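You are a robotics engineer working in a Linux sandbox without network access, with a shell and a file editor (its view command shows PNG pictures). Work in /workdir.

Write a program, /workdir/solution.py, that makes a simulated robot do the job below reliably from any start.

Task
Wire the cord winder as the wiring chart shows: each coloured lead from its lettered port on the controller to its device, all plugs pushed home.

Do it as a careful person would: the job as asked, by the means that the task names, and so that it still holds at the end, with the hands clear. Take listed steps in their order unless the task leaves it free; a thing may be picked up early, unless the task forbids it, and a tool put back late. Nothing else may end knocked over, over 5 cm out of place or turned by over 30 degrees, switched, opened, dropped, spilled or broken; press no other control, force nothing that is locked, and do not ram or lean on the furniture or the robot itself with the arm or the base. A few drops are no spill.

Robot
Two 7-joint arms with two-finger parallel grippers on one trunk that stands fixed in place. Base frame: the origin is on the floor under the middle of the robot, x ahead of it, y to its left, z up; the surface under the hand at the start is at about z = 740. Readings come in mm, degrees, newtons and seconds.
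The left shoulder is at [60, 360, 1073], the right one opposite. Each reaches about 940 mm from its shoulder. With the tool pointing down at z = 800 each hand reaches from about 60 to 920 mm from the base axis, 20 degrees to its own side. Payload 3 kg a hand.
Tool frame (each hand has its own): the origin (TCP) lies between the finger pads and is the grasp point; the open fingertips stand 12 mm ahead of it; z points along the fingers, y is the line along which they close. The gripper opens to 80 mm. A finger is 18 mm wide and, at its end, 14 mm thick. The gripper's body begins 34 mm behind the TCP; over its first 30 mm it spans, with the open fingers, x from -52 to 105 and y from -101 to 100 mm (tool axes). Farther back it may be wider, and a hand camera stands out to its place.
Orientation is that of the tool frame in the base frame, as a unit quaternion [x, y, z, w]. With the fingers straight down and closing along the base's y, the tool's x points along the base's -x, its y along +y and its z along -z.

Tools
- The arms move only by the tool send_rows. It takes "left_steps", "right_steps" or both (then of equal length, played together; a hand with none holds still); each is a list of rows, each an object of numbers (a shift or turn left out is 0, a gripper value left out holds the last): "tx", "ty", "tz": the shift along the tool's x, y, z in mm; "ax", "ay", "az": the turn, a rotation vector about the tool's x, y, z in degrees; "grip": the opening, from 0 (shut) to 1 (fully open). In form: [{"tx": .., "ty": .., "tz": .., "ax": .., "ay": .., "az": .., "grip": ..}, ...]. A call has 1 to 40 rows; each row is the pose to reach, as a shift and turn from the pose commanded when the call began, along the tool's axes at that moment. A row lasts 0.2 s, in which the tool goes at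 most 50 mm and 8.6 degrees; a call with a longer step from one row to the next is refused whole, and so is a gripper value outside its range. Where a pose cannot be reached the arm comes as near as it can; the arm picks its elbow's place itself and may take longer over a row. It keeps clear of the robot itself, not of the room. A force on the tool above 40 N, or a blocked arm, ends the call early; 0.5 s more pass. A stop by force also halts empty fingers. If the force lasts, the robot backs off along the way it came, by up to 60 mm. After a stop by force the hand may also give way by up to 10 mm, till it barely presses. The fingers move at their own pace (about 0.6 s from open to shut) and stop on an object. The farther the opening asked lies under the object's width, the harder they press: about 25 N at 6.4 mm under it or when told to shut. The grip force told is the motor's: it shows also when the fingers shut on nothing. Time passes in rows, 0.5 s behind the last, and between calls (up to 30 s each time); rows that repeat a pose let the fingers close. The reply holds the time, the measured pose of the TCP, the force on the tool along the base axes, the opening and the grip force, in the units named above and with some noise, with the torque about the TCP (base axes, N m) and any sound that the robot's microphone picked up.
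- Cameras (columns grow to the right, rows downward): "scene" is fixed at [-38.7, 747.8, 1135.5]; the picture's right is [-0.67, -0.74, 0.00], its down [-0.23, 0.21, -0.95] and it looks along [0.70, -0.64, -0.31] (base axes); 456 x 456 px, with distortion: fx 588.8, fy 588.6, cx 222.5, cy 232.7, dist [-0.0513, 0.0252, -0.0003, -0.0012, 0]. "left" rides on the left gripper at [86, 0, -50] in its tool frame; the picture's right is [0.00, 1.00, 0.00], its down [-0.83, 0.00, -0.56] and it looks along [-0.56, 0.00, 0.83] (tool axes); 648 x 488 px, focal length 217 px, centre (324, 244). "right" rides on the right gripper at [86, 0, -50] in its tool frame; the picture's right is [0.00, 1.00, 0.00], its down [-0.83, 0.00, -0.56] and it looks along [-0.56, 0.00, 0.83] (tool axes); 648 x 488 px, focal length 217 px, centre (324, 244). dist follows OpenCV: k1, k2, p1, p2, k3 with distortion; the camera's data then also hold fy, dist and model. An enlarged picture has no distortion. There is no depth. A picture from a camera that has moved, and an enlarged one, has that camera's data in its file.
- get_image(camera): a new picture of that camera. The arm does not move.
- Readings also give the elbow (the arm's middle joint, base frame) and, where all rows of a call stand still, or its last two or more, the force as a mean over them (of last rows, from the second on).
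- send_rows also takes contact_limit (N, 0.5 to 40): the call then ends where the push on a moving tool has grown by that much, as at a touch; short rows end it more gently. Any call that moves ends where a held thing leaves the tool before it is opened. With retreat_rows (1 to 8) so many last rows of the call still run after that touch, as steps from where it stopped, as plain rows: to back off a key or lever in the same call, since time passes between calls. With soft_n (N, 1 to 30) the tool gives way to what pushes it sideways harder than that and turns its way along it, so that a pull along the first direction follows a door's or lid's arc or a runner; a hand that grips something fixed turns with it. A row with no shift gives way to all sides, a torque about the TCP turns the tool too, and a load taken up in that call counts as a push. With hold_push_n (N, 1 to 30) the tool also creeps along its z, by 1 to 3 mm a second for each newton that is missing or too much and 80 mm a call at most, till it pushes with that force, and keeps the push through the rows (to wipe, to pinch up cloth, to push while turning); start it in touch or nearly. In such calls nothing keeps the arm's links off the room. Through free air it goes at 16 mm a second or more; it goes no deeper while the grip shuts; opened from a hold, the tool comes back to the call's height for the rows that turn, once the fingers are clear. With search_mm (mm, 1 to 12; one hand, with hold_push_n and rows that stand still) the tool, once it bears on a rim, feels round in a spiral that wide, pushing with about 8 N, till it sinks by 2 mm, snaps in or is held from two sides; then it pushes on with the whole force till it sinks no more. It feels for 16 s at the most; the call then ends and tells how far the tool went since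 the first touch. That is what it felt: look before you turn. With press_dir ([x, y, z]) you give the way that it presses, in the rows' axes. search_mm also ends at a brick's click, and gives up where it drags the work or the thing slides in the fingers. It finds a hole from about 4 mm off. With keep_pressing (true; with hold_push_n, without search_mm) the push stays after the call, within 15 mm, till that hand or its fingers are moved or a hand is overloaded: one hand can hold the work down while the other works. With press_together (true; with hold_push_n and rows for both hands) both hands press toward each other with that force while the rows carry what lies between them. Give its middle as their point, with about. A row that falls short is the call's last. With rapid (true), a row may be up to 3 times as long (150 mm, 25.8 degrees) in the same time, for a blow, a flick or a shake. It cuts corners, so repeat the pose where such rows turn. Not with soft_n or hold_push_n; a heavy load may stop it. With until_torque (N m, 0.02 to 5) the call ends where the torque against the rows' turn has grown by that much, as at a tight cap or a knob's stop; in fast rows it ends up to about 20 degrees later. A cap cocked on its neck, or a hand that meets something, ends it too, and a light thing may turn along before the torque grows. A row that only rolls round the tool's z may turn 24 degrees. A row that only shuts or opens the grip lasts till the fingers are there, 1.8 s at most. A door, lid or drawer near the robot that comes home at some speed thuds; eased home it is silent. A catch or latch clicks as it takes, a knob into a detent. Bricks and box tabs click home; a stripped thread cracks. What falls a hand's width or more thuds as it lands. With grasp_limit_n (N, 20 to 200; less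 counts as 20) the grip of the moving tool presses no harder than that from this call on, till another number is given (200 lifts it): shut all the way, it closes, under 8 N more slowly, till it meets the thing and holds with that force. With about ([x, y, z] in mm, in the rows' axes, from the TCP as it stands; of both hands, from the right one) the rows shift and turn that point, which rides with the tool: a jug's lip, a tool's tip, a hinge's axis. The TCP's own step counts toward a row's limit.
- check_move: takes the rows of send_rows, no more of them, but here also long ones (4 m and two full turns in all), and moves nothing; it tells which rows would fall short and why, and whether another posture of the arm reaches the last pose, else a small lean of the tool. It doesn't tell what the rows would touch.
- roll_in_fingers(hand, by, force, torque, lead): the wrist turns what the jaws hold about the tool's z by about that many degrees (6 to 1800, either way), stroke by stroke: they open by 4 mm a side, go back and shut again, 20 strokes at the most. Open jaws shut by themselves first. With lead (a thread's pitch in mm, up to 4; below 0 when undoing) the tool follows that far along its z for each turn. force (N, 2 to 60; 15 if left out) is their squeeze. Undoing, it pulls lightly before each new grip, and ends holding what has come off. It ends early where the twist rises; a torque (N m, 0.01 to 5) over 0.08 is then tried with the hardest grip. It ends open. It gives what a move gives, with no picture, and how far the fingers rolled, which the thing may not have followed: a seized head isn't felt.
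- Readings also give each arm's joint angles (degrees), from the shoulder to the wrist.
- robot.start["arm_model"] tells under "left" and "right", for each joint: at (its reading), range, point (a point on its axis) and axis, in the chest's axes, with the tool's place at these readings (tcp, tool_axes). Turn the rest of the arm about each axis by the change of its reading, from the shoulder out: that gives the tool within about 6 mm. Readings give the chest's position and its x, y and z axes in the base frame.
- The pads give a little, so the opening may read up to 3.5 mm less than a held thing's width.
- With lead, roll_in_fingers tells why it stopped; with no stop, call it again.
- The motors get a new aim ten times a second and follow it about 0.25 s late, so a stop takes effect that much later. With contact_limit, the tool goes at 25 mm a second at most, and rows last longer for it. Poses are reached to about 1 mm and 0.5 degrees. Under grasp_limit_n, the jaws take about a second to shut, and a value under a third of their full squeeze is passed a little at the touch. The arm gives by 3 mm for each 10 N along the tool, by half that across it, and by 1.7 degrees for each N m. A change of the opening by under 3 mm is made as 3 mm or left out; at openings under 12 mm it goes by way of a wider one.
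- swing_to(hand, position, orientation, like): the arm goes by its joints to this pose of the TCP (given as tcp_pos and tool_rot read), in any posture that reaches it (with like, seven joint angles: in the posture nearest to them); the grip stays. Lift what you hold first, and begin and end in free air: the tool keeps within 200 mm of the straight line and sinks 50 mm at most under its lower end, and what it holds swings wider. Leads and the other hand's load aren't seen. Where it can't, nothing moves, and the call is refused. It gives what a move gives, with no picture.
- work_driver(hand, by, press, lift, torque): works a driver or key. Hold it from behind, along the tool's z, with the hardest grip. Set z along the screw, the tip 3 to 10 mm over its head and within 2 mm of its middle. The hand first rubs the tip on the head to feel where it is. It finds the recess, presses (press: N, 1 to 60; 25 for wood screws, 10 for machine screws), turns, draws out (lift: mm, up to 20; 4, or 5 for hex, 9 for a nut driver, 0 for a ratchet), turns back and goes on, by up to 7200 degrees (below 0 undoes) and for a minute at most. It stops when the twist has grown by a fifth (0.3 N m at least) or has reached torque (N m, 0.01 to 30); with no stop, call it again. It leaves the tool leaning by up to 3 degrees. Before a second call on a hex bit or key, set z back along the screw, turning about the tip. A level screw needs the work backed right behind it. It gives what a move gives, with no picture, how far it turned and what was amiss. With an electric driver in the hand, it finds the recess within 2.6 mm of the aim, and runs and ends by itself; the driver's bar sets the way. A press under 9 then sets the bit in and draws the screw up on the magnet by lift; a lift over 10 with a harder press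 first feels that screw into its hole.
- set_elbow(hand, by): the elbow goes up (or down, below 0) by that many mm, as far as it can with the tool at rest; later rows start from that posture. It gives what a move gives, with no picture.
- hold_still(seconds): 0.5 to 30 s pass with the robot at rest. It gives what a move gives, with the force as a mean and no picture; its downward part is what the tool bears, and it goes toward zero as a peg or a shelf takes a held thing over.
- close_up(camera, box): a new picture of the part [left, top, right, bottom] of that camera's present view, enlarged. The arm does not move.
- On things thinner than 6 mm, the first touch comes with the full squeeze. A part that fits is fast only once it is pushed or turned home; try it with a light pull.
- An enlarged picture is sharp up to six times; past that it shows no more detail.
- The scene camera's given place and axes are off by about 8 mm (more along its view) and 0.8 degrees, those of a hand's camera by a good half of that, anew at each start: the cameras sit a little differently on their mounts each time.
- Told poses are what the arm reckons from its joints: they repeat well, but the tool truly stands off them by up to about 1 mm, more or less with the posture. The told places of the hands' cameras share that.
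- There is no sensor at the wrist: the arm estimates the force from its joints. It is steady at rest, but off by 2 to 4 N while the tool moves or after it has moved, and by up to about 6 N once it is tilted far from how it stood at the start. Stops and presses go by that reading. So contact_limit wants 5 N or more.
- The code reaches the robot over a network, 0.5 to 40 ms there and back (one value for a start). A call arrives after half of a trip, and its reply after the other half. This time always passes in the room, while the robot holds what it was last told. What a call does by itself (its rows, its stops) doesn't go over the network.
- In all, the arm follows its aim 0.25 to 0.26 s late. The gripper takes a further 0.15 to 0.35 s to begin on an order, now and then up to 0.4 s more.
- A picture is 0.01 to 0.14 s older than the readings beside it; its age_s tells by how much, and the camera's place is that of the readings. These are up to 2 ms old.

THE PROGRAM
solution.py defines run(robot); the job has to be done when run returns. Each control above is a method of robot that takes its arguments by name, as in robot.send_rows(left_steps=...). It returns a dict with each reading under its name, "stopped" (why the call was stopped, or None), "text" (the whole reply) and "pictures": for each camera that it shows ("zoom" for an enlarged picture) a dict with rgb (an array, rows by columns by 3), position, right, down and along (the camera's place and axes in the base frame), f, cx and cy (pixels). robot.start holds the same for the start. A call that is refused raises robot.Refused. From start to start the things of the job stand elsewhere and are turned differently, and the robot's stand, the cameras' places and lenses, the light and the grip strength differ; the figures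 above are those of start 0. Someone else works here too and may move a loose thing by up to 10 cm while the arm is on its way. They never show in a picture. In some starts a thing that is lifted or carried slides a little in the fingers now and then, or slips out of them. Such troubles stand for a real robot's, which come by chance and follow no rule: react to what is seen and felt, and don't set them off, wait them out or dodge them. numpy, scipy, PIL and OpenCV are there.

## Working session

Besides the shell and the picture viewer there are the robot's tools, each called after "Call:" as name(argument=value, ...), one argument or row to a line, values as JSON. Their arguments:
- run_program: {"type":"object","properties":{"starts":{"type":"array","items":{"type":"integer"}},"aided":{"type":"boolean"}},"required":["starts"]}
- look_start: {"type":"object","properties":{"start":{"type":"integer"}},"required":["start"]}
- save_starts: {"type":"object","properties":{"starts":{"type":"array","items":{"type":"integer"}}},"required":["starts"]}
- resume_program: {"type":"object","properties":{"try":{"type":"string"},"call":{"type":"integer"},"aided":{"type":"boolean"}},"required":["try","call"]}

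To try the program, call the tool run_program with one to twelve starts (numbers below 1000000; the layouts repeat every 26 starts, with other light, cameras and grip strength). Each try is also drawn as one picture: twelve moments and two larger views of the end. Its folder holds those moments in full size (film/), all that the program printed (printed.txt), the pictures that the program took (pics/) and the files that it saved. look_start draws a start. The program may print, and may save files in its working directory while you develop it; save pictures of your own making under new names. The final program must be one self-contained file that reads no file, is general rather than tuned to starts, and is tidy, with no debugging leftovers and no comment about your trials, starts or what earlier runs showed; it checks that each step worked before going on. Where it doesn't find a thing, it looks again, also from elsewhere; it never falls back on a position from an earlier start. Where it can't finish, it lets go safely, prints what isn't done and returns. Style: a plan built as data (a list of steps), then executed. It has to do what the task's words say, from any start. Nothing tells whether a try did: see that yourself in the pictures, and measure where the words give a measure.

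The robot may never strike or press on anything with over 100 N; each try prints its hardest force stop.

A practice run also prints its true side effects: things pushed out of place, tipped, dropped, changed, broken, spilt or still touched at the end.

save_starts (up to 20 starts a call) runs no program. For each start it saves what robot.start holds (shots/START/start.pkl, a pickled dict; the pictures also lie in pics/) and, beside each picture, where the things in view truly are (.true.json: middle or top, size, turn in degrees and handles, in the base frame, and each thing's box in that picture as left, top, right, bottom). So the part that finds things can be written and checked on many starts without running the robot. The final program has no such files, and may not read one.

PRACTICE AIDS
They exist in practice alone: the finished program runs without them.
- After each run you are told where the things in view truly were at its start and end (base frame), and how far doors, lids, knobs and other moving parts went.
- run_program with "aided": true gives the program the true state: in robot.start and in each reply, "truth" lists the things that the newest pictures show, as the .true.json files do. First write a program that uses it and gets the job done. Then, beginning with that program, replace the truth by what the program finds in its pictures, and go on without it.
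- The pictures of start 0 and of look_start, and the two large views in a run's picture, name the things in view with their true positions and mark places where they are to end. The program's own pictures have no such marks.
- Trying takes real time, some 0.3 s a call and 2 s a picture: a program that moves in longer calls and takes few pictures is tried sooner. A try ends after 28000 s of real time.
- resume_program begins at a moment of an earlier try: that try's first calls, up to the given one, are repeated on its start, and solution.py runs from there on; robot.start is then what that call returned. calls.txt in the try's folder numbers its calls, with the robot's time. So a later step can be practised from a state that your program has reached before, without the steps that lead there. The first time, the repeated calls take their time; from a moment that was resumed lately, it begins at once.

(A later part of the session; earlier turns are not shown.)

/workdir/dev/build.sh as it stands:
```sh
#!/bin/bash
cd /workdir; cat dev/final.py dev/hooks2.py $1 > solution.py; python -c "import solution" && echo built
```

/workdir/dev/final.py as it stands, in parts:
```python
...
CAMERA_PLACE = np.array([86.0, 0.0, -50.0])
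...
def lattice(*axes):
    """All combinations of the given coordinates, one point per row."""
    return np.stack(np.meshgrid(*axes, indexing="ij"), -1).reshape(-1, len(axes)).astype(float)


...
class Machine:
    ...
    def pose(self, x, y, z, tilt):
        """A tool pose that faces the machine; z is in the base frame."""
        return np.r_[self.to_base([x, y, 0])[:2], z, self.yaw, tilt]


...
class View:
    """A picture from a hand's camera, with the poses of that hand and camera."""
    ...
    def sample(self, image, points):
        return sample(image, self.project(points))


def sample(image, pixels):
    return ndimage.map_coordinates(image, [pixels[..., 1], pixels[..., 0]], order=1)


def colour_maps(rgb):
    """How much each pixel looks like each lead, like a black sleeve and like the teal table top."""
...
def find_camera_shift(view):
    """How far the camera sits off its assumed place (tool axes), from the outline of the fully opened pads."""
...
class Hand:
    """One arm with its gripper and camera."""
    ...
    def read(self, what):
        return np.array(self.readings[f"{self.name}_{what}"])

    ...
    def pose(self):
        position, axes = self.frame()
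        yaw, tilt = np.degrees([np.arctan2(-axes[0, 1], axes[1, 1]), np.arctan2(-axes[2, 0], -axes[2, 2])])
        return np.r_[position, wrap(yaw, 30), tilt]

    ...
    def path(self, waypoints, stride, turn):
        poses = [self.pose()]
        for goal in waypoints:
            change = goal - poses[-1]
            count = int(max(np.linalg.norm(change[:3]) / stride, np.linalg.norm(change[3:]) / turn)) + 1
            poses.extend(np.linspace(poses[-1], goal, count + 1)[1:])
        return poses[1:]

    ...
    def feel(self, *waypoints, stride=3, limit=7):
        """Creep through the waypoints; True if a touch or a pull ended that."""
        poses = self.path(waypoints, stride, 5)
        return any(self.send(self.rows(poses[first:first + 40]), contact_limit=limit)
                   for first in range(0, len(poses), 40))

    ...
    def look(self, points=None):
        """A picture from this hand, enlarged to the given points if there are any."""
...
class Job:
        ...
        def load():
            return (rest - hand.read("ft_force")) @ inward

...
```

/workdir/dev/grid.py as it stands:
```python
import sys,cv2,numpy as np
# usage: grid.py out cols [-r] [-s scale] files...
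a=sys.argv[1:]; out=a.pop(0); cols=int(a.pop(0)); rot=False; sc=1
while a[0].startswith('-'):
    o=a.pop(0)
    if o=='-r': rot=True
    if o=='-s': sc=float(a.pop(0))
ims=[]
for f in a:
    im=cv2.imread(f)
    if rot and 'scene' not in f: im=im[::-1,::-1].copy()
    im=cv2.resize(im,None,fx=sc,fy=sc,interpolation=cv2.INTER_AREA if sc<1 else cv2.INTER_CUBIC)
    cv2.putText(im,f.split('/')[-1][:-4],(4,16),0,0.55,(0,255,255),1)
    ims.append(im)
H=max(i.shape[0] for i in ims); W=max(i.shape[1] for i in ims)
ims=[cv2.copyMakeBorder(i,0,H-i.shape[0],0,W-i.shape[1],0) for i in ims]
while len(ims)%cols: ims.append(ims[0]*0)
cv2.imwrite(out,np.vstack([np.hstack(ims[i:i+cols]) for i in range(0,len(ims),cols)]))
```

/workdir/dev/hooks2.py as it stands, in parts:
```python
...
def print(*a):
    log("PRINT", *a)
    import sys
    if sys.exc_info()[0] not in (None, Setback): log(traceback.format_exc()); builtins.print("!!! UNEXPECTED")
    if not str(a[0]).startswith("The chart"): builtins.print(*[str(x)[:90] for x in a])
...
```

```bash
cd /workdir && grep -vE "grip |fit_held|aim |leads_over" runs/037_start228/log.txt | cut -c1-190 | head -90
```

```text
  21.2 chart [('C', 'red', 'motor'), ('A', 'yellow', 'lamp'), ('B', 'blue', 'counter'), ('D', 'white', 'sensor')]
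  21.2 PRINT The chart shows the red lead from C to the motor.
  21.2 PRINT The chart shows the yellow lead from A to the lamp.
  21.2 PRINT The chart shows the blue lead from B to the counter.
  21.2 PRINT The chart shows the white lead from D to the sensor.
  57.5 advance D {} == map01 j3 [13, 34]
  57.5 plug_in right D <white [ 587.9 -243.1] -90 l0.91> 
  70.9    come_down right <white [ 587.9 -243.1] -90 l0.91>  21 -> <white [ 587.6 -245. ] -90 l0.71> [ 587.8 -238.3  755.6  -89.7   25.1]
 105.4    drive right [766.1 -79.3 788.5  -0.   24.6] [-0.1 -2.  -3. ] 24 ((0, 0.50), (0, 0.50)) -> True snapped True
 126.1    come_down left <white [584.  308.1] 90 l0.93>  42 -> <white [583.4 308.1] 90 l0.94> [579.3 307.3 763.1  -0.1  14.8]
 136.4 OVERBOARD sensor
 142.7 MISS white (513.0, 33.0, 433.0)
 142.7 MISS blue (509.0, 27.0, 556.0)
 142.7 MISS white (510.0, 33.0, 433.0)
 142.7 MISS blue (508.0, 27.0, 556.0)
 149.6 MISS white (532.0, 19.0, 431.0)
 149.6 MISS blue (521.0, 19.0, 553.0)
 156.8 MISS white (532.0, 19.0, 431.0)
 156.8 MISS blue (521.0, 19.0, 553.0)
 162.3 MISS white (532.0, 19.0, 431.0)
 162.3 MISS blue (521.0, 19.0, 553.0)
 162.3 haul_in white 
 196.8 MISS blue (517.0, -10.0, 611.0)
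 196.8 MISS white (531.0, 10.0, 440.0)
 196.8 FALSE <white [ 682.7 -119.3] 166 l0.55>
 196.8 advance C {} == map02 j3 [-15, -3]
 196.8 shift <red [617.9 182.9] 144 l0.97> 
 208.1    come_down left <red [617.9 182.9] 144 l0.97>  42 -> <red [616.1 182.3] 143 l0.99> [613.8 178.8 762.   53.6  15.2]
 224.4 MISS blue (517.0, -10.0, 611.0)
 224.4 MISS white (531.0, 10.0, 440.0)
 224.4 FALSE <white [ 682.1 -120.8] 164 l0.50>
 224.4 advance C {} == map03 j3 [-4, -3]
 224.4 plug_in left C <red [589.9 143.3] 86 l0.94> 
 237.6    come_down left <red [589.9 143.3] 86 l0.94>  21 -> <red [589.1 144. ] 86 l0.73> [588.1 136.8 756.2  85.9  25.1]
 266.8    drive left [765.3 -33.2 789.8  -0.   29.5] [ 0.6 -1.7  0.8] 24 ((0, 0.50), (0, 0.50)) -> True snapped True
 278.3 MISS blue (515.0, -5.0, 603.0)
 278.3 MISS white (530.0, -1.0, 432.0)
 278.3 FALSE <white [ 681.6 -118.9] 163 l0.46>
 278.3 advance sensor {} == map04 j3 [-15, -3]
 278.3 shift <white [ 681.6 -118.9] 163 l0.46> 
 278.3 tow <white [ 681.6 -118.9] 163 l0.46> 
 308.8 MISS blue (515.0, -5.0, 603.0)
 308.8 MISS white (530.0, -1.0, 432.0)
 308.8 FALSE <white [ 668.2 -109.7] 149 l0.78>
 308.8 advance sensor {} == map05 j3 [-14, -3]
 308.8 shift <white [ 668.2 -109.7] 149 l0.78> 
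 308.8 tow <white [ 668.2 -109.7] 149 l0.78> 
 338.8 MISS blue (515.0, -5.0, 603.0)
 338.8 MISS white (530.0, -1.0, 432.0)
 345.2 MISS blue (515.0, -5.0, 603.0)
 345.2 MISS white (530.0, -1.0, 432.0)
 345.2 FALSE <white [702.1 -39.7] 155 l0.43>
 345.2 advance A {} == map06 j3 [-11, -6]
 345.2 shift <yellow [ 701.9 -222.3] -90 l0.88> 
 357.4    come_down right <yellow [ 701.9 -222.3] -90 l0.88>  42 -> <yellow [ 701.3 -221.3] -92 l0.99> [ 697.7 -221.   762.9   -1.5   14.8]
 375.3 MISS blue (515.0, -5.0, 603.0)
 375.3 MISS white (530.0, -1.0, 432.0)
 375.3 FALSE <white [ 668.7 -111. ] 153 l0.56>
 375.3 advance A {} == map07 j3 [-15, 0]
 375.3 plug_in right A <yellow [ 618.1 -227.4] -85 l0.97> 
 389.1    come_down right <yellow [ 618.1 -227.4] -85 l0.97>  21 -> <yellow [ 617.6 -228.1] -85 l0.76> [ 617.  -220.9  757.1  -84.8   24.7]
 422.3    drive right [766.   58.6 789.2  -0.   24.8] [-0.3 -0.7 -0.3] 24 ((0, 0.50), (0, 0.50)) -> True snapped True
 434.5 MISS white (523.0, -5.0, 434.0)
 434.5 MISS blue (538.0, -26.0, 499.0)
 440.6 MISS white (523.0, -5.0, 434.0)
 440.6 FALSE <white [684.7 -24.3] 177 l0.69>
 440.6 advance sensor {} == map08 j3 [-8, -11]
 440.6 shift <white [684.7 -24.3] 177 l0.69> 
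 440.6 tow <white [684.7 -24.3] 177 l0.69> 
 465.4 MISS white (526.0, -4.0, 432.0)
 465.4 MISS blue (538.0, -26.0, 499.0)
 472.1 MISS white (526.0, -4.0, 432.0)
 472.1 FALSE <white [692.8 -20.4] 176 l0.67>
 472.1 advance sensor {'red': np.True_, 'yellow': np.True_} == map09 j3 [-7, -11]
 472.1 uncover <white [692.8 -20.4] 176 l0.67> red 
 495.2    stopped stopped in row 24 (left hand): the force on the tool changed by as much as was asked; the commanded pose now l
 504.6 MISS blue (538.0, -26.0, 499.0)
 504.6 MISS white (526.0, -2.0, 430.0)
 504.6 FALSE <white [695.2 -40.4] -38 l0.43>
 504.6 advance sensor {'yellow': np.False_} == map10 j3 [-12, -7]
 504.6 shift <white [695.2 -40.4] -38 l0.43> 
 504.6 tow <white [695.2 -40.4] -38 l0.43> 
 533.8 MISS white (529.0, 14.0, 434.0)
 533.8 MISS blue (538.0, -26.0, 499.0)
 539.7 MISS white (529.0, 14.0, 434.0)
 539.7 MISS blue (538.0, -26.0, 499.0)
 547.5 MISS white (529.0, 14.0, 434.0)
 547.5 MISS blue (538.0, -26.0, 499.0)
 553.2 MISS white (529.0, 14.0, 434.0)
 553.2 MISS blue (538.0, -26.0, 499.0)
```

```bash
cd /workdir && grep -E "OVERBOARD|haul_in|tow|plug_in|PRINT|stopped" runs/037_start223/log.txt | cut -c1-160
```

```text
  21.6 PRINT The chart shows the red lead from C to the motor.
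  21.6 PRINT The chart shows the yellow lead from A to the lamp.
  21.6 PRINT The chart shows the blue lead from B to the counter.
  21.6 PRINT The chart shows the white lead from D to the sensor.
  57.1 plug_in right D <white [ 673.  -165.8] -87 l0.93> 
 138.6 OVERBOARD sensor
 150.2 plug_in left B <blue [640.1 190.6] 84 l0.99> 
 218.4 tow <white [743.3  25.2] 7 l0.43> 
 276.9 tow <white [765.2  -8.9] -28 l0.56> 
 324.4 haul_in white 
 367.2 haul_in white 
 424.6 plug_in left sensor <white [641.5 378.2] 79 l0.94> 
 475.5 tow <yellow [642.4  30.5] 172 l0.99> 
 543.2    stopped stopped in row 13 (left hand): the force on the tool changed by as much as was asked; the commanded pose now l
 547.3    stopped stopped in row 8 (left hand): the force on the tool changed by as much as was asked; the commanded pose now li
 549.5    stopped stopped in row 8 (left hand): the force on the tool changed by as much as was asked; the commanded pose now li
 556.8 plug_in left A <yellow [604.7 -56.2] -114 l0.92> 
 654.8 OVERBOARD lamp
 677.9 haul_in yellow 
 722.6 haul_in yellow 
 766.4 haul_in yellow 
 808.3 haul_in yellow 
 837.5 plug_in left C <red [630.2 390.7] 80 l0.99> 
 897.9 plug_in left lamp <yellow [648.1 271.4] 80 l0.96> 
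 946.0 PRINT Not done: no plug is home in counter, motor
```

```bash
cd /workdir && grep -vE "MISS|fit_held|aim |leads_over" runs/037_start228/log.txt | awk '$1>550' | cut -c1-260 | head -60
```

```text
 553.2 haul_in white 
 567.5    grip right 0 -> 2.90 
 575.3    grip right 32 -> 31.80 
 581.3    stopped stopped in row 28 (right hand): the force on the tool changed by as much as was asked; the commanded pose now 
 595.4 FALSE <white [680.3 -42.3] -157 l0.53>
 595.4 advance lamp {} == map11 j3 [-6, -7]
 595.4 plug_in left lamp <yellow [680.9 216.4] 89 l0.92> 
 606.9    come_down left <yellow [680.9 216.4] 89 l0.92>  21 -> <yellow [680.4 216.7] 89 l0.74> [680.  208.7 756.4  89.   25. ]
 607.8    grip left 0 -> 13.70 
 634.3    drive left [765.8 290.1 788.7  -0.   25.1] [-0.6 -1.6  1.3] 24 ((0, 0.50), (0, 0.50)) -> True snapped True
 635.9    grip left 28 -> 28.50 
 645.2 FALSE <white [751.6 -34.3] -13 l0.42>
 645.2 advance motor {} == map12 j3 [17, -4]
 645.2 shift <red [ 740.  -269.2] -82 l0.99> 
 654.9    come_down right <red [ 740.  -269.2] -82 l0.99>  42 -> <red [ 739.2 -270.2] -81 l0.99> [ 734.4 -271.3  763.     9.1   15.1]
 656.5    grip right 0 -> 29.10 
 665.5    grip right 42 -> 42.00 
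 672.8 FALSE <white [750.8 -34.6] -59 l0.53>
 672.8 advance sensor {'yellow': np.True_} == map13 j3 [17, -3]
 672.8 uncover <white [750.8 -34.6] -59 l0.53> yellow 
 685.8    grip left 0 -> 0.10 
 693.0    grip left 32 -> 32.20 
 698.1    stopped stopped in row 23 (left hand): the force on the tool changed by as much as was asked; the commanded pose now l
 701.5    stopped stopped in row 5 (left hand): the force on the tool changed by as much as was asked; the commanded pose now li
 710.5 FALSE <white [765.5 -19.1] -79 l0.52>
 710.5 advance motor {} == map14 j3 [17, -3]
 710.5 plug_in right motor <red [ 666. -278.] -109 l0.99> 
 722.7    come_down right <red [ 666. -278.] -109 l0.99>  21 -> <red [ 665.7 -278.5] -109 l0.76> [ 667.6 -271.4  756.4 -108.9   25.2]
 723.6    grip right 0 -> 13.80 
 748.1    drive right [ 766.1 -330.3  788.4   -0.    25. ] [-0.6 -1.8 -1.5] 24 ((0, 0.50), (0, 0.50)) -> True snapped True
 749.9    grip right 28 -> 27.80 
 758.2 FALSE <white [756.5  13.8] 114 l0.45>
 758.2 advance sensor {'red': np.False_, 'yellow': np.True_} == map15 j3 [17, 8]
 758.2 shift <white [756.5  13.8] 114 l0.45> 
 758.2 tow <white [756.5  13.8] 114 l0.45> 
 761.5 PRINT connect sensor - stopped in row 3 (left hand): the force on the tool passed its limit at 55 N (the readings are from after the stop); the commanded pose is now the measured one
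 762.4 FALSE <white [762.3 -23.8] -72 l0.40>
 762.4 advance sensor {'red': np.True_, 'yellow': np.False_} == map16 j3 [16, 8]
 762.4 uncover <white [762.3 -23.8] -72 l0.40> red 
 774.6    grip right 0 -> 2.90 
 781.5    grip right 32 -> 31.90 
 788.4 FALSE <white [762.1 -25.2] -66 l0.42>
 788.4 advance sensor {'red': np.True_} == map17 j3 [16, 5]
 788.4 uncover <white [762.1 -25.2] -66 l0.42> red 
 801.8    grip right 0 -> 3.10 
 807.4    grip right 32 -> 32.10 
 816.3 FALSE <white [762.6 -24.8] -66 l0.42>
 816.3 advance sensor {'yellow': np.False_} == map18 j3 [16, 4]
 816.3 shift <white [762.6 -24.8] -66 l0.42> 
 816.3 tow <white [762.6 -24.8] -66 l0.42> 
 829.9    grip left 0 -> 1.90 
 836.1    grip left 32 -> 32.20 
 839.0    stopped stopped in row 12 (left hand): the force on the tool changed by as much as was asked; the commanded pose now l
 840.7    stopped stopped in row 6 (left hand): the force on the tool changed by as much as was asked; the commanded pose now li
 842.3    stopped stopped in row 6 (left hand): the force on the tool changed by as much as was asked; the commanded pose now li
 864.6 FALSE <white [752.8 -58.3] -33 l0.48>
 864.6 advance sensor {} == map19 j3 [10, 8]
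 864.6 shift <white [752.8 -58.3] -33 l0.48> 
 864.6 tow <white [752.8 -58.3] -33 l0.48> 
 878.1    grip left 0 -> 0.00 
```

```bash
cd /workdir && awk '$2>750 && $2<764' runs/037_start228/calls.txt | cut -c1-220; ls runs/037_start228/pics | awk -F_ '$1>640 && $1<735' | grep png | tr '\n' ' '; grep -vE "MISS|fit_held|aim |leads_over" runs/037_start228/log.txt | awk '$1>878' | cut -c1-200 | head -24
```

```text
683 751.6 s send_rows
684 756.1 s send_rows
685 758.2 s send_rows
686 758.2 s get_image
687 758.2 s get_image
688 760.2 s close_up
689 760.5 s check_move
690 761.5 s send_rows
691 762.4 s send_rows
692 762.4 s get_image
693 762.5 s get_image
647_zoom.png 667_left.png 668_right.png 669_zoom.png 670_zoom.png 676_zoom.png 686_left.png 687_right.png 688_zoom.png 704_left.png 705_right.png 706_zoom.png 707_zoom.png 711_zoom.png 719_zoom.png 734_left.png  878.1    grip left 0 -> 0.00 
 883.4    grip left 32 -> 31.90 
 889.9 PRINT connect sensor - stopped in row 7 (left hand): the force on the tool passed its limit at 54 N (the readings are from after the stop); the commanded pose is now the measured one
 893.3 FALSE <white [741.7 271.9] -175 l0.59>
 893.3 advance sensor {} == map20 j3 [12, 3]
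 893.3 shift <white [741.7 271.9] -175 l0.59> 
 893.3 tow <white [741.7 271.9] -175 l0.59> 
 903.5    grip left 0 -> 0.80 
 913.1    grip left 32 -> 31.80 
 919.2 advance sensor {'yellow': np.False_} == map21 j3 [8, 3]
 919.2 plug_in left sensor <white [678.4 296.6] 40 l0.92> 
 929.0    come_down left <white [678.4 296.6] 40 l0.92>  21 -> <white [677.3 296.9] 40 l0.70> [672.4 291.8 759.9  39.5  24.8]
 930.2    grip left 0 -> 13.70 
 962.2    drive left [767.  170.2 791.9  -0.   19.7] [ 1.2 -0.4  0.5] 24 ((0, 0.50), (0, 0.50)) -> True snapped True
 963.7    grip left 28 -> 27.60 
 989.8 haul_in blue 
 989.8 PRINT connect B - the blue lead cannot be reached where it lies
1009.5 haul_in blue 
1009.5 PRINT connect B - the blue lead cannot be reached where it lies
1030.3 haul_in blue 
1030.3 PRINT connect B - the blue lead cannot be reached where it lies
1050.3 haul_in blue 
1050.3 PRINT connect B - the blue lead cannot be reached where it lies
1071.5 haul_in blue 
```

```bash
cd /workdir && P=runs/037_start228/pics; ls $P | awk -F_ '$1>590 && $1<830' | grep -E "left.png" | tr '\n' ' '; python dev/grid.py dev/g.png 3 -r -s 0.8 $(ls $P/*_left.png | awk -F/ '{split($4,a,"_"); if (a[1]>640 && a[1]<860) print}' | head -9)
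```

```text
598_left.png 603_left.png 608_left.png 612_left.png 628_left.png 632_left.png 667_left.png 686_left.png 704_left.png 734_left.png 740_left.png 752_left.png 767_left.png 787_left.png 791_left.png 797_left.png 814_left.png 827_left.png 
```

View /workdir/dev/g.png

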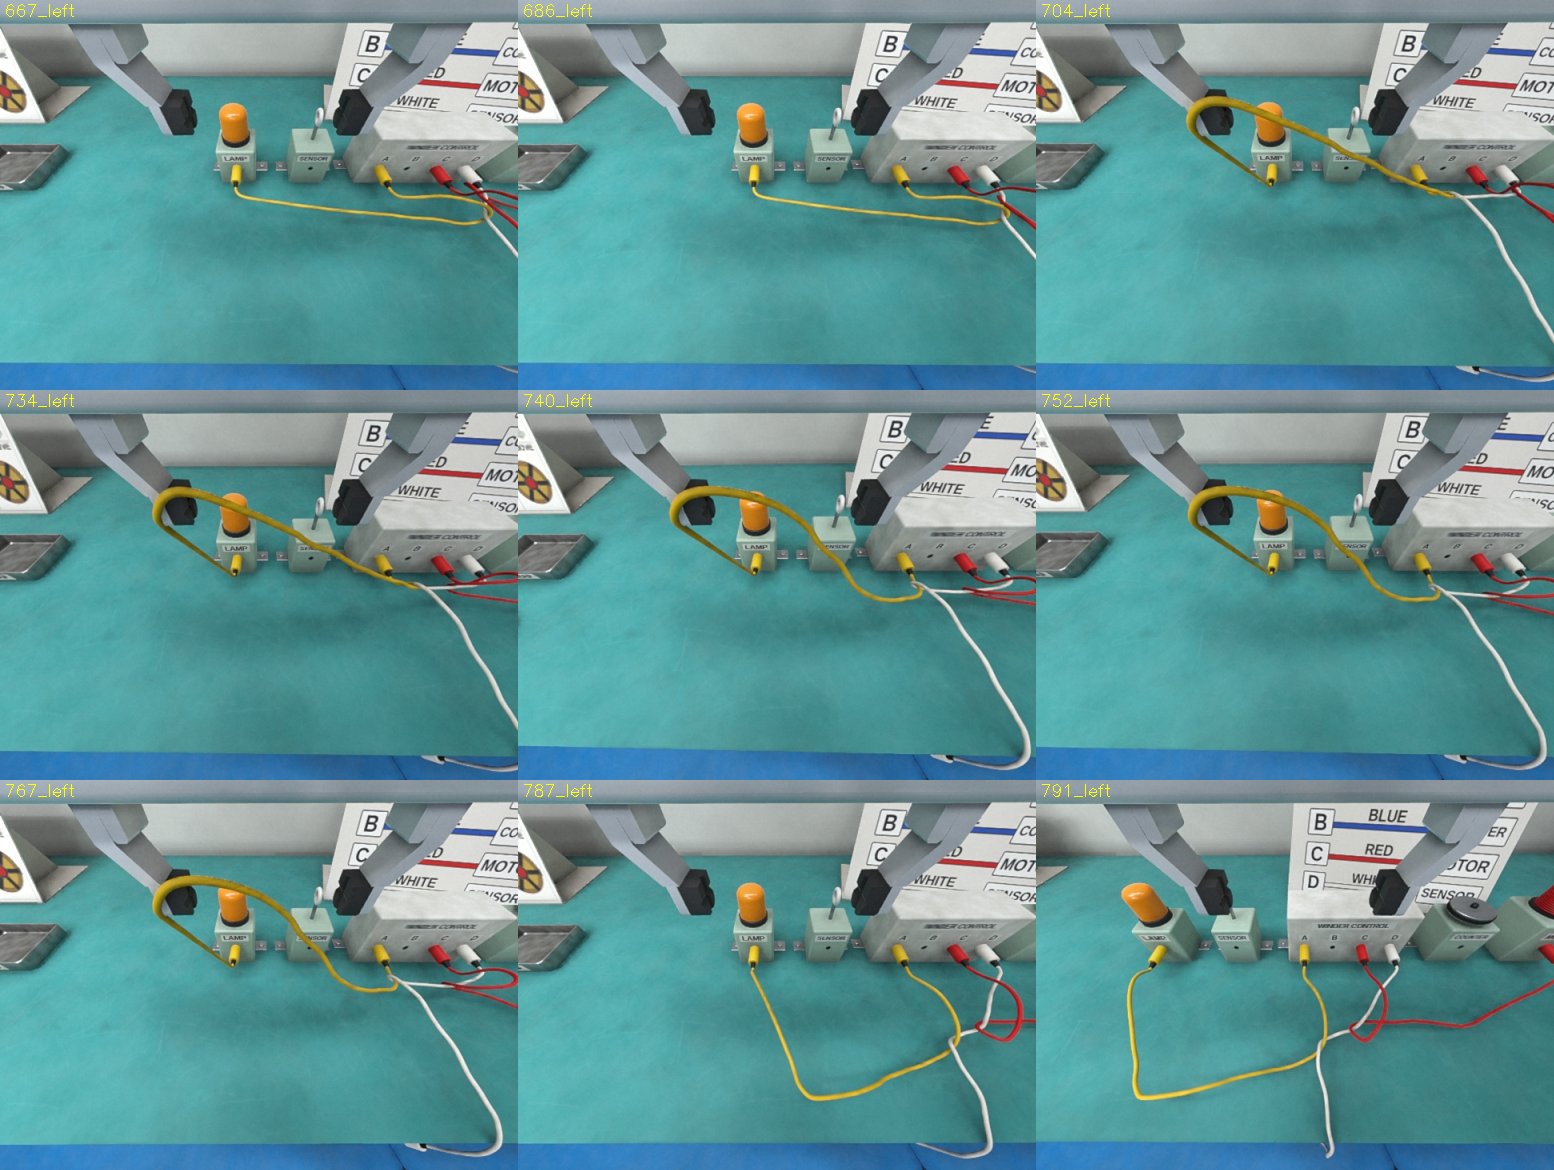

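```bash
cd /workdir && grep -c "^caught" runs/0{2,3}*/log.txt | grep -v ":0" | tr '\n' ' '; cat runs/037_start228/pics/704_left.json; python - <<'E'
import sys, glob, json, cv2, numpy as np
sys.path.insert(0,'dev')
from final import *
hits=[]; n=0
for f in sorted(glob.glob('runs/0[23]*/pics/*_[lr]*t.png')):
    if int(f.split('/')[-1][:3])<40: continue
    j=json.load(open(f[:-4]+'.json'))
    rgb=cv2.imread(f)[...,::-1].astype(np.float32)
    crop=rgb[300:430,160:490]
    m=colour_maps(crop)
    dark=ndimage.binary_opening(crop.max(2)<60,np.ones((7,7)))
    near=ndimage.binary_closing(dark,np.ones((15,15)))
    near=ndimage.binary_dilation(dark,iterations=3)
    s=max(((m[l]>0.7)&near).sum() for l in('yellow','blue'))
    n+=1
    hits.append((s,f))
hits.sort(reverse=True)
print(n); 
for h in hits[:40]: print(h)
E
```

```text
{"position": [589.3, 250.3, 988.7], "right": [-0.0004, 1.0, -0.0025], "down": [0.8254, 0.0018, 0.5645], "along": [0.5645, -0.0018, -0.8254], "f": 217.1, "cx": 324.0, "cy": 244.0, "age_s": 0.042}1994
(np.int64(458), 'runs/026_start43/pics/214_left.png')
(np.int64(220), 'runs/037_start228/pics/734_left.png')
(np.int64(201), 'runs/037_start228/pics/704_left.png')
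(np.int64(198), 'runs/037_start228/pics/740_left.png')
(np.int64(195), 'runs/037_start228/pics/752_left.png')
(np.int64(187), 'runs/037_start228/pics/767_left.png')
(np.int64(79), 'runs/037_start228/pics/938_left.png')
(np.int64(73), 'runs/031_start113/pics/831_left.png')
(np.int64(71), 'runs/031_start113/pics/753_left.png')
(np.int64(71), 'runs/031_start113/pics/395_left.png')
(np.int64(70), 'runs/037_start228/pics/892_left.png')
(np.int64(69), 'runs/037_start228/pics/923_left.png')
(np.int64(69), 'runs/031_start113/pics/863_left.png')
(np.int64(69), 'runs/031_start113/pics/689_left.png')
(np.int64(68), 'runs/031_start113/pics/815_left.png')
(np.int64(68), 'runs/020_start18/pics/248_left.png')
(np.int64(68), 'runs/020_start18/pics/233_left.png')
(np.int64(67), 'runs/037_start228/pics/908_left.png')
(np.int64(65), 'runs/031_start113/pics/109_left.png')
(np.int64(62), 'runs/037_start223/pics/595_left.png')
(np.int64(62), 'runs/031_start113/pics/848_left.png')
(np.int64(62), 'runs/031_start113/pics/561_left.png')
(np.int64(62), 'runs/031_start113/pics/416_left.png')
(np.int64(61), 'runs/037_start228/pics/797_left.png')
(np.int64(61), 'runs/037_start228/pics/122_left.png')
(np.int64(60), 'runs/037_start223/pics/619_left.png')
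(np.int64(58), 'runs/037_start228/pics/877_left.png')
(np.int64(58), 'runs/037_start223/pics/268_left.png')
(np.int64(57), 'runs/037_start223/pics/643_left.png')
(np.int64(54), 'runs/037_start228/pics/608_left.png')
(np.int64(54), 'runs/037_start223/pics/175_left.png')
(np.int64(53), 'runs/037_start223/pics/239_left.png')
(np.int64(51), 'runs/037_start223/pics/572_left.png')
(np.int64(25), 'runs/034_start127/pics/122_left.png')
(np.int64(23), 'runs/037_start228/pics/814_left.png')
(np.int64(23), 'runs/034_start127/pics/312_left.png')
(np.int64(22), 'runs/034_start127/pics/294_left.png')
(np.int64(22), 'runs/034_start127/pics/161_left.png')
(np.int64(20), 'runs/034_start127/pics/346_left.png')
(np.int64(19), 'runs/034_start127/pics/254_left.png')
```

```bash
cd /workdir && python - <<'E'
import sys, glob, json, cv2, numpy as np
sys.path.insert(0,'dev')
from final import *
hits=[]; n=0; runs=0
for d in sorted(glob.glob('runs/0[23]*')):
  runs+=1
  for side in('left','right'):
    fs=sorted(glob.glob(f'{d}/pics/*_{side}.png'), key=lambda f:int(f.split('/')[-1].split('_')[0]))
    if len(fs)<8: continue
    ims=[cv2.imread(f)[300:430,160:490,::-1].astype(np.float32) for f in fs[5:]]
    med=np.median(ims,axis=0)
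    pad=ndimage.binary_erosion(ndimage.binary_opening((med.max(2)<75)&(np.ptp(med,axis=2)<18),np.ones((7,7))),iterations=1)
    for f,im in zip(fs[5:],ims):
        s=int(((abs(im-med).max(2)>35)&pad).sum()); n+=1
        hits.append((s,f,int(pad.sum())))
hits.sort(reverse=True)
print(n,runs)
for h in hits[:24]: print(h)
E
```

```text
2080 81
(1398, 'runs/030_start43/pics/383_right.png', 4976)
(1274, 'runs/037_start228/pics/609_right.png', 5159)
(1271, 'runs/037_start228/pics/798_right.png', 5159)
(1270, 'runs/037_start228/pics/939_right.png', 5159)
(1270, 'runs/037_start228/pics/924_right.png', 5159)
(1270, 'runs/037_start228/pics/893_right.png', 5159)
(1269, 'runs/037_start228/pics/878_right.png', 5159)
(1269, 'runs/037_start228/pics/123_right.png', 5159)
(1267, 'runs/037_start228/pics/909_right.png', 5159)
(1262, 'runs/037_start228/pics/904_right.png', 5159)
(1260, 'runs/037_start228/pics/118_right.png', 5159)
(1258, 'runs/037_start228/pics/543_right.png', 5159)
(1258, 'runs/037_start228/pics/476_right.png', 5159)
(1257, 'runs/037_start223/pics/118_right.png', 4502)
(1255, 'runs/037_start223/pics/235_right.png', 4502)
(1254, 'runs/037_start223/pics/569_right.png', 4502)
(1249, 'runs/037_start223/pics/169_right.png', 4502)
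(1248, 'runs/037_start223/pics/262_right.png', 4502)
(1244, 'runs/037_start223/pics/615_right.png', 4502)
(1243, 'runs/037_start223/pics/639_right.png', 4502)
(1240, 'runs/037_start223/pics/592_right.png', 4502)
(1239, 'runs/037_start223/pics/215_right.png', 4502)
(1227, 'runs/037_start228/pics/633_right.png', 5159)
(1223, 'runs/037_start228/pics/792_right.png', 5159)
```

```bash
cd /workdir && cat > dev/hookscan.py <<'E'
import sys, glob, json, cv2, types, numpy as np
sys.path.insert(0,'dev')
from final import *
from multiprocessing import Pool
def mk(f, place):
    hand=types.SimpleNamespace(name='left',camera_place=place,frame=lambda:(np.zeros(3),np.eye(3)))
    j=json.load(open(f[:-4]+'.json'))
    return View(dict(rgb=cv2.imread(f)[...,::-1],f=j['f'],cx=j['cx'],cy=j['cy']),hand)
def scan(d):
  hits=[]
  for side in('left','right'):
    fs=sorted(glob.glob(f'{d}/pics/*_{side}.png'), key=lambda f:int(f.split('/')[-1].split('_')[0]))
    if len(fs)<8 or int(fs[1].split('/')[-1].split('_')[0])>8: continue
    place=CAMERA_PLACE+find_camera_shift(mk(fs[1],CAMERA_PLACE))
    for f in fs[5:]:
        v=mk(f,place)
        for s in(1,-1):
            pts=np.vstack([lattice([8.35],s*np.arange(41.5,48.6,1),np.arange(-3.5,9.6,1)),lattice(np.arange(-6,8,2),s*np.arange(42.5,47,1),[-4.5])])
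            b=v.sample(v.rgb.max(2),pts)
            hits.append((round(float((b>np.percentile(b,25)+45).mean()),3),f,s))
  return hits
if __name__=='__main__':
    hits=sorted(sum(Pool(4).map(scan,sorted(glob.glob(sys.argv[1]))),[]),reverse=True)
    print(len(hits))
    for h in hits[:20]: print(h)
E
nproc; time python dev/hookscan.py 'runs/0[23]*'
```

```text
2
4144
(0.211, 'runs/037_start228/pics/767_left.png', 1)
(0.204, 'runs/037_start228/pics/752_left.png', 1)
(0.19, 'runs/037_start228/pics/740_left.png', 1)
(0.19, 'runs/037_start228/pics/734_left.png', 1)
(0.177, 'runs/022_start25/pics/564_right.png', 1)
(0.17, 'runs/022_start25/pics/574_right.png', 1)
(0.17, 'runs/022_start25/pics/568_right.png', 1)
(0.163, 'runs/037_start228/pics/704_left.png', 1)
(0.163, 'runs/022_start25/pics/578_right.png', 1)
(0.156, 'runs/022_start25/pics/576_right.png', 1)
(0.156, 'runs/022_start25/pics/572_right.png', 1)
(0.156, 'runs/022_start25/pics/570_right.png', 1)
(0.156, 'runs/022_start25/pics/566_right.png', 1)
(0.007, 'runs/020_start16/pics/370_right.png', 1)
(0.007, 'runs/020_start16/pics/354_right.png', 1)
(0.007, 'runs/020_start16/pics/313_right.png', 1)
(0.007, 'runs/020_start16/pics/283_right.png', 1)
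(0.007, 'runs/020_start16/pics/234_right.png', 1)
(0.007, 'runs/020_start16/pics/189_right.png', 1)
(0.007, 'runs/020_start16/pics/153_right.png', 1)
real	1m9.124s
user	1m58.977s
sys	0m12.233s
```

```bash
cd /workdir && python dev/grid.py dev/g.png 2 -r -s 1 runs/022_start25/pics/564_right.png runs/037_start228/pics/704_left.png; awk '$2>684 && $2<712' runs/037_start228/calls.txt | tr '\n' ';'; echo; grep -n "get_image" runs/022_start25/calls.txt | tail -22 | tr '\n' ';'; tail -25 runs/022_start25/log.txt | cut -c1-170
```

```text
646 685.8 s send_rows;647 691.6 s send_rows;648 693.0 s send_rows;649 698.1 s send_rows;650 699.8 s send_rows;651 701.5 s send_rows;652 704.2 s send_rows;653 705.4 s send_rows;654 708.7 s send_rows;655 709.6 s send_rows;656 710.5 s send_rows;657 710.5 s get_image;658 710.6 s get_image;
514:514 798.8 s get_image;515:515 798.9 s get_image;516:516 801.3 s get_image;517:517 801.3 s get_image;518:518 803.7 s get_image;519:519 803.7 s get_image;520:520 806.0 s get_image;521:521 806.0 s get_image;522:522 808.3 s get_image;523:523 808.3 s get_image;524:524 810.4 s get_image;525:525 810.5 s get_image;526:526 812.9 s get_image;527:527 812.9 s get_image;563:563 849.1 s get_image;564:564 849.1 s get_image;573:573 861.8 s get_image;574:574 861.9 s get_image;582:582 873.6 s get_image;583:583 873.6 s get_image;597:597 908.2 s get_image;598:598 908.2 s get_image;shift red [ 632.1 -179.   747.4] -119 to [ 530.7 -318.9  747.4] -84 (np.float64(109.0), np.float64(33.0), np.float64(0.0))
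SETBACK inspect motor there is no room for the fingers at the red plug
== motor red [ 631.4 -179.2  747.4] -118 0.85 0.7 None of 1 t 861.8 []
shift red [ 631.4 -179.2  747.4] -118 to [ 530.7 -319.1  747.4] -83 (np.float64(109.0), np.float64(33.0), np.float64(0.0))
SETBACK inspect motor there is no room for the fingers at the red plug
== motor red [ 640.4 -189.6  747.4] -175 0.83 1.4 None of 2 t 873.6 []
shift red [ 640.4 -189.6  747.4] -175 to [ 536.7 -329.5  747.4] -85 (np.float64(80.0), np.float64(5.0), np.float64(6.0))
down right red seen [ 637.3 -192.8  747.4] -174 1.0 1.7 crowded True touched False [ 0.6  0.4 -0.6  0.4  0. ]
pinch width 29.1
== motor red [ 536.  -327.3  747.4] -116 0.98 1.5 right of 1 t 908.2 []
   cables beside 0.000 at ends 0.017
down right red seen [ 534.6 -329.4  747.4] -116 0.75 1.1 crowded False touched False [ 0.  -0.1  0.6  0.2  0.1]
grasp width 13.8 35.4
aim motor rear [-1.1 -0.  -0.3] pitch 0.75 clarity 0.87 0.59 holes [array([-0. , -0.5, -1. ])]
enter depth 2.5 [-7.5  0.4  0.1 -0.1 -0.2] [-3.2  1.3  0.8] 
   drive 7.3 [-6.   0.5  0.5] [-7.3  1.8  1.3] False 
   drive 10.3 [-5.5  0.4  0.5] [-10.3   3.2   3.5] False 
   drive 9.8 [-2.9  0.4  0.2] [-9.8  3.5  3.7] False 
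   drive 10.7 [-1.4  0.2  0.2] [-10.7   3.9   4.6] True 
   drive 11.2 [-1.   0.2  0.2] [-11.2   4.4   3.9] True 
   drive 15.5 [-0.7  0.2  0. ] [-15.5   3.8   6.8] True 
   drive 20.9 [-0.7  0.1 -0.1] [-20.9   4.7   6.1] True 
   drive 8.8 [-0.7  0.1 -0.2] [-8.8  5.   3.5] True 
   drive 2.7 [-0.7  0.1 -0.2] [-2.7  3.9  2.1] True 
pushed True True
```

View /workdir/dev/g.png

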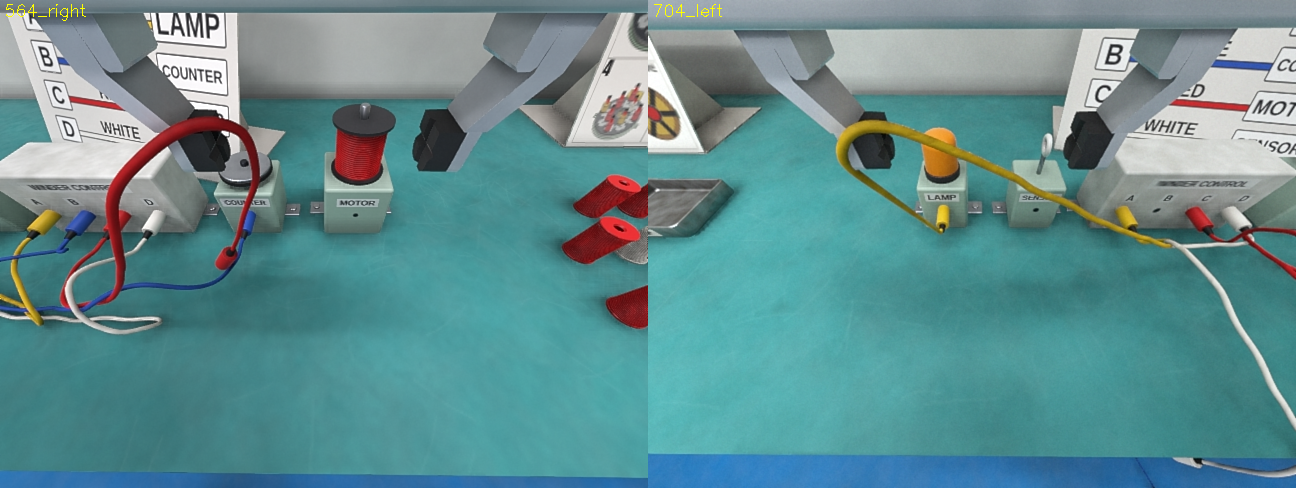

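```bash
cd /workdir && awk '$1>=500 && $1<=515' runs/022_start25/calls.txt | tr '\n' ';'; python - <<'E'
import sys; sys.path.insert(0,'dev')
from hookscan import *
for f in ('runs/037_start228/pics/002_left.png','runs/022_start25/pics/004_right.png'):
    print(f, (CAMERA_PLACE+find_camera_shift(mk(f,CAMERA_PLACE))).round(2).tolist())
E
ls runs/022_start25/pics | grep png | awk -F_ '$1>540 && $1<582' | tr '\n' ' '
```

```text
500 782.6 s send_rows;501 783.4 s send_rows;502 784.1 s send_rows;503 784.8 s send_rows;504 785.5 s send_rows;505 786.2 s send_rows;506 786.9 s send_rows;507 787.6 s send_rows;508 788.8 s send_rows;509 790.7 s send_rows;510 795.0 s send_rows;511 796.5 s send_rows;512 796.5 s get_image;513 796.5 s get_image;514 798.8 s get_image;515 798.9 s get_image;runs/037_start228/pics/002_left.png [86.71, 3.46, -47.64]
runs/022_start25/pics/004_right.png [80.2, -1.14, -43.97]
563_left.png 564_right.png 565_left.png 566_right.png 567_left.png 568_right.png 569_left.png 570_right.png 571_left.png 572_right.png 573_left.png 574_right.png 575_left.png 576_right.png 577_left.png 578_right.png 579_zoom.png 580_zoom.png 
```

```bash
cd /workdir && cat > dev/p2.py <<'E'

def hook_score(hand):
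    v = hand.look(); w = hand.read("width") / 2
    out = []
    for s in (1, -1):
        pts = np.vstack([lattice([8.35], s * (w + np.arange(1.5, 8.6, 1)), np.arange(-3.5, 9.6, 1)), lattice(np.arange(-6, 8, 2), s * (w + np.arange(2.5, 7, 1)), [-4.5])])
        b = v.sample(v.rgb.max(2), pts @ v.tool.T + v.tcp)
        out.append(round(float((b > np.percentile(b, 25) + 45).mean()), 3))
    builtins.print(hand.name, hand.pose(), hand.read("width"), hand.read("ft_force"), out)
def run(robot):
    left = robot.start["time"] < 750
    hand = Hand(robot, "left" if left else "right")
    hand.camera_place = np.array([86.71, 3.46, -47.64] if left else [80.2, -1.14, -43.97])
    hook_score(hand)
    p = hand.pose()
    for change in ([0, 0, 0, 0, 48 - p[4]], [0, 0, -40, 0, 48 - p[4]], [0, 0, -70, 0, 48 - p[4]], [0, 0, 0, 0, 0]):
        builtins.print(hand.feel(p + change, stride=5, limit=10)); hook_score(hand)
E
dev/build.sh dev/p2.py
```

```text
built
```

Call:
resume_program(
  try="runs/037_start228",
  call=652,
  aided=true,
)

```text
start 228: the program ran to its end; ended at 714 s after 9 calls; force stops 0; side effects: blue lead a on the floor; blue lead b on the floor; picture: runs/038_start228/film.png
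truly, at the start (base frame, mm): red lead middle [719.0, -58.0, 744.0]; red plug middle [617.0, 182.0, 747.0], turned 54.0 degrees; red plug middle [743.0, -332.0, 747.0], turned -178.0 degrees; blue lead middle [612.0, -79.0, 743.0]; blue plug middle [572.0, 206.0, 747.0], turned 3.0 degrees; blue plug middle [648.0, -365.0, 747.0], turned -173.0 degrees; yellow lead middle [708.0, 57.0, 743.0]; yellow plug middle [715.0, 334.0, 747.0], turned 179.0 degrees; yellow plug middle [703.0, -221.0, 747.0], turned -1.0 degrees; white lead middle [586.0, 34.0, 743.0]; white plug middle [584.0, 322.0, 747.0], turned 4.0 degrees; white plug middle [588.0, -254.0, 747.0], turned 10.0 degrees
truly, at the end (base frame, mm): red lead middle [697.0, -82.0, 788.0]; red plug middle [771.0, -33.0, 780.0], turned -93.0 degrees; red plug middle [666.0, -279.0, 748.0], turned 168.0 degrees; blue lead middle [560.0, -299.0, 3.0]; blue plug middle [328.0, -321.0, 8.0], turned 108.0 degrees; yellow lead middle [690.0, 97.0, 778.0]; yellow plug middle [771.0, 289.0, 780.0], turned -86.0 degrees; yellow plug middle [772.0, 58.0, 780.0], turned -87.0 degrees; white lead middle [589.0, -67.0, 693.0]; white plug middle [535.0, -84.0, 449.0], turned 31.0 degrees; white plug middle [782.0, -79.0, 780.0], turned 82.0 degrees; red bobbin middle [677.0, -629.0, 766.0], turned -90.0 degrees; red bobbin middle [757.0, -629.0, 766.0], turned -90.0 degrees; wiring chart middle [1039.0, -132.0, 873.0], turned -101.0 degrees; gold bobbin middle [677.0, -697.0, 766.0], turned -90.0 degrees
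left [653.2  73.4 877.2 -89.6  14.6] 32.5 [ 2.1  6.7 -3.1] [0.075, 0.0]
False
left [652.6  70.4 878.7 -89.6  48.1] 32.4 [-0.4 -0.3 -4.8] [0.19, 0.238]
False
left [652.3  73.6 837.5 -89.7  48.2] 32.2 [-2.5  1.1 -1. ] [0.143, 0.231]
False
left [653.2  73.6 807.  -89.7  47.8] 32.2 [-3.2  1.5 -0.3] [0.238, 0.238]
False
left [653.3  73.4 877.6 -89.5  14.7] 32.2 [-0.3  0.2  0. ] [0.0, 0.0]
```

Call:
resume_program(
  try="runs/022_start25",
  call=510,
  aided=true,
)

```text
start 25: the program ran to its end; ended at 801 s after 9 calls; force stops 1, the hardest at 50 N; side effects: red lead is still touched; picture: runs/039_start25/film.png
truly, at the start (base frame, mm): red lead middle [650.0, -191.0, 746.0]; red plug middle [684.0, 74.0, 747.0], turned 0.0 degrees; red plug middle [665.0, -462.0, 747.0], turned -180.0 degrees; blue lead middle [651.0, -27.0, 744.0]; blue plug middle [562.0, 237.0, 747.0], turned 39.0 degrees; blue plug middle [630.0, -307.0, 748.0], turned 159.0 degrees; yellow lead middle [630.0, 66.0, 744.0]; yellow plug middle [658.0, 342.0, 747.0], turned 175.0 degrees; yellow plug middle [603.0, -209.0, 747.0], turned 0.0 degrees; white lead middle [617.0, -133.0, 743.0]; white plug middle [602.0, 154.0, 747.0], turned 10.0 degrees; white plug middle [626.0, -421.0, 747.0], turned -177.0 degrees
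truly, at the end (base frame, mm): red lead middle [612.0, -163.0, 825.0]; red plug middle [672.0, -83.0, 780.0], turned 90.0 degrees; red plug middle [636.0, -239.0, 762.0], turned -52.0 degrees; blue lead middle [616.0, -83.0, 776.0]; blue plug middle [681.0, -37.0, 780.0], turned -90.0 degrees; blue plug middle [682.0, -245.0, 780.0], turned -79.0 degrees; yellow lead middle [584.0, 83.0, 761.0]; yellow plug middle [672.0, 240.0, 780.0], turned -91.0 degrees; yellow plug middle [672.0, 9.0, 780.0], turned -92.0 degrees; white lead middle [583.0, -56.0, 766.0]; white plug middle [682.0, 120.0, 780.0], turned -89.0 degrees; white plug middle [682.0, -129.0, 780.0], turned -85.0 degrees; wiring chart middle [936.0, -25.0, 873.0], turned -107.0 degrees
right [ 628.2 -244.3  908.5   -0.2   24.4] 27.9 [-0.1  1.1 -2.4] [0.0, 0.0]
False
right [ 628.4 -244.2  910.1    0.1   48.3] 27.9 [-0.1  1.5  1.1] [0.0, 0.238]
False
right [ 628.3 -243.9  896.9    0.    48.3] 27.9 [ 0.1 -0.3  0. ] [0.0, 0.238]
False
right [ 628.3 -244.   894.    -0.3   48.1] 27.9 [0.4 0.7 1. ] [0.0, 0.238]
False
right [ 628.5 -244.   908.2   -0.1   24.1] 27.9 [-0.4 -0.3 -0.5] [0.007, 0.0]
```

```bash
cd /workdir && ls runs/038_start228/pics runs/039_start25/pics | grep png | tail -30 | tr '\n' ' '; tail -12 runs/039_start25/calls.txt; cat runs/039_start25/log.txt;  python dev/grid.py dev/g.png 5 -r -s 0.6 $(ls -t runs/038_start228/pics/*_left.png | sort -V | tail -5) $(ls runs/039_start25/pics/*_right.png | sort -V | tail -5)
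```

```text
701_left.png 703_left.png 705_left.png 707_left.png 709_left.png 563_right.png 565_right.png 567_right.png 569_right.png 571_right.png 508 788.8 s send_rows
509 790.7 s send_rows
510 795.0 s send_rows
511 795.0 s get_image
512 796.8 s send_rows
513 796.8 s get_image
514 798.1 s send_rows
515 798.1 s get_image
516 799.1 s send_rows
517 799.1 s get_image
518 800.6 s send_rows
519 800.6 s get_imagecat: runs/039_start25/log.txt: No such file or directory
```

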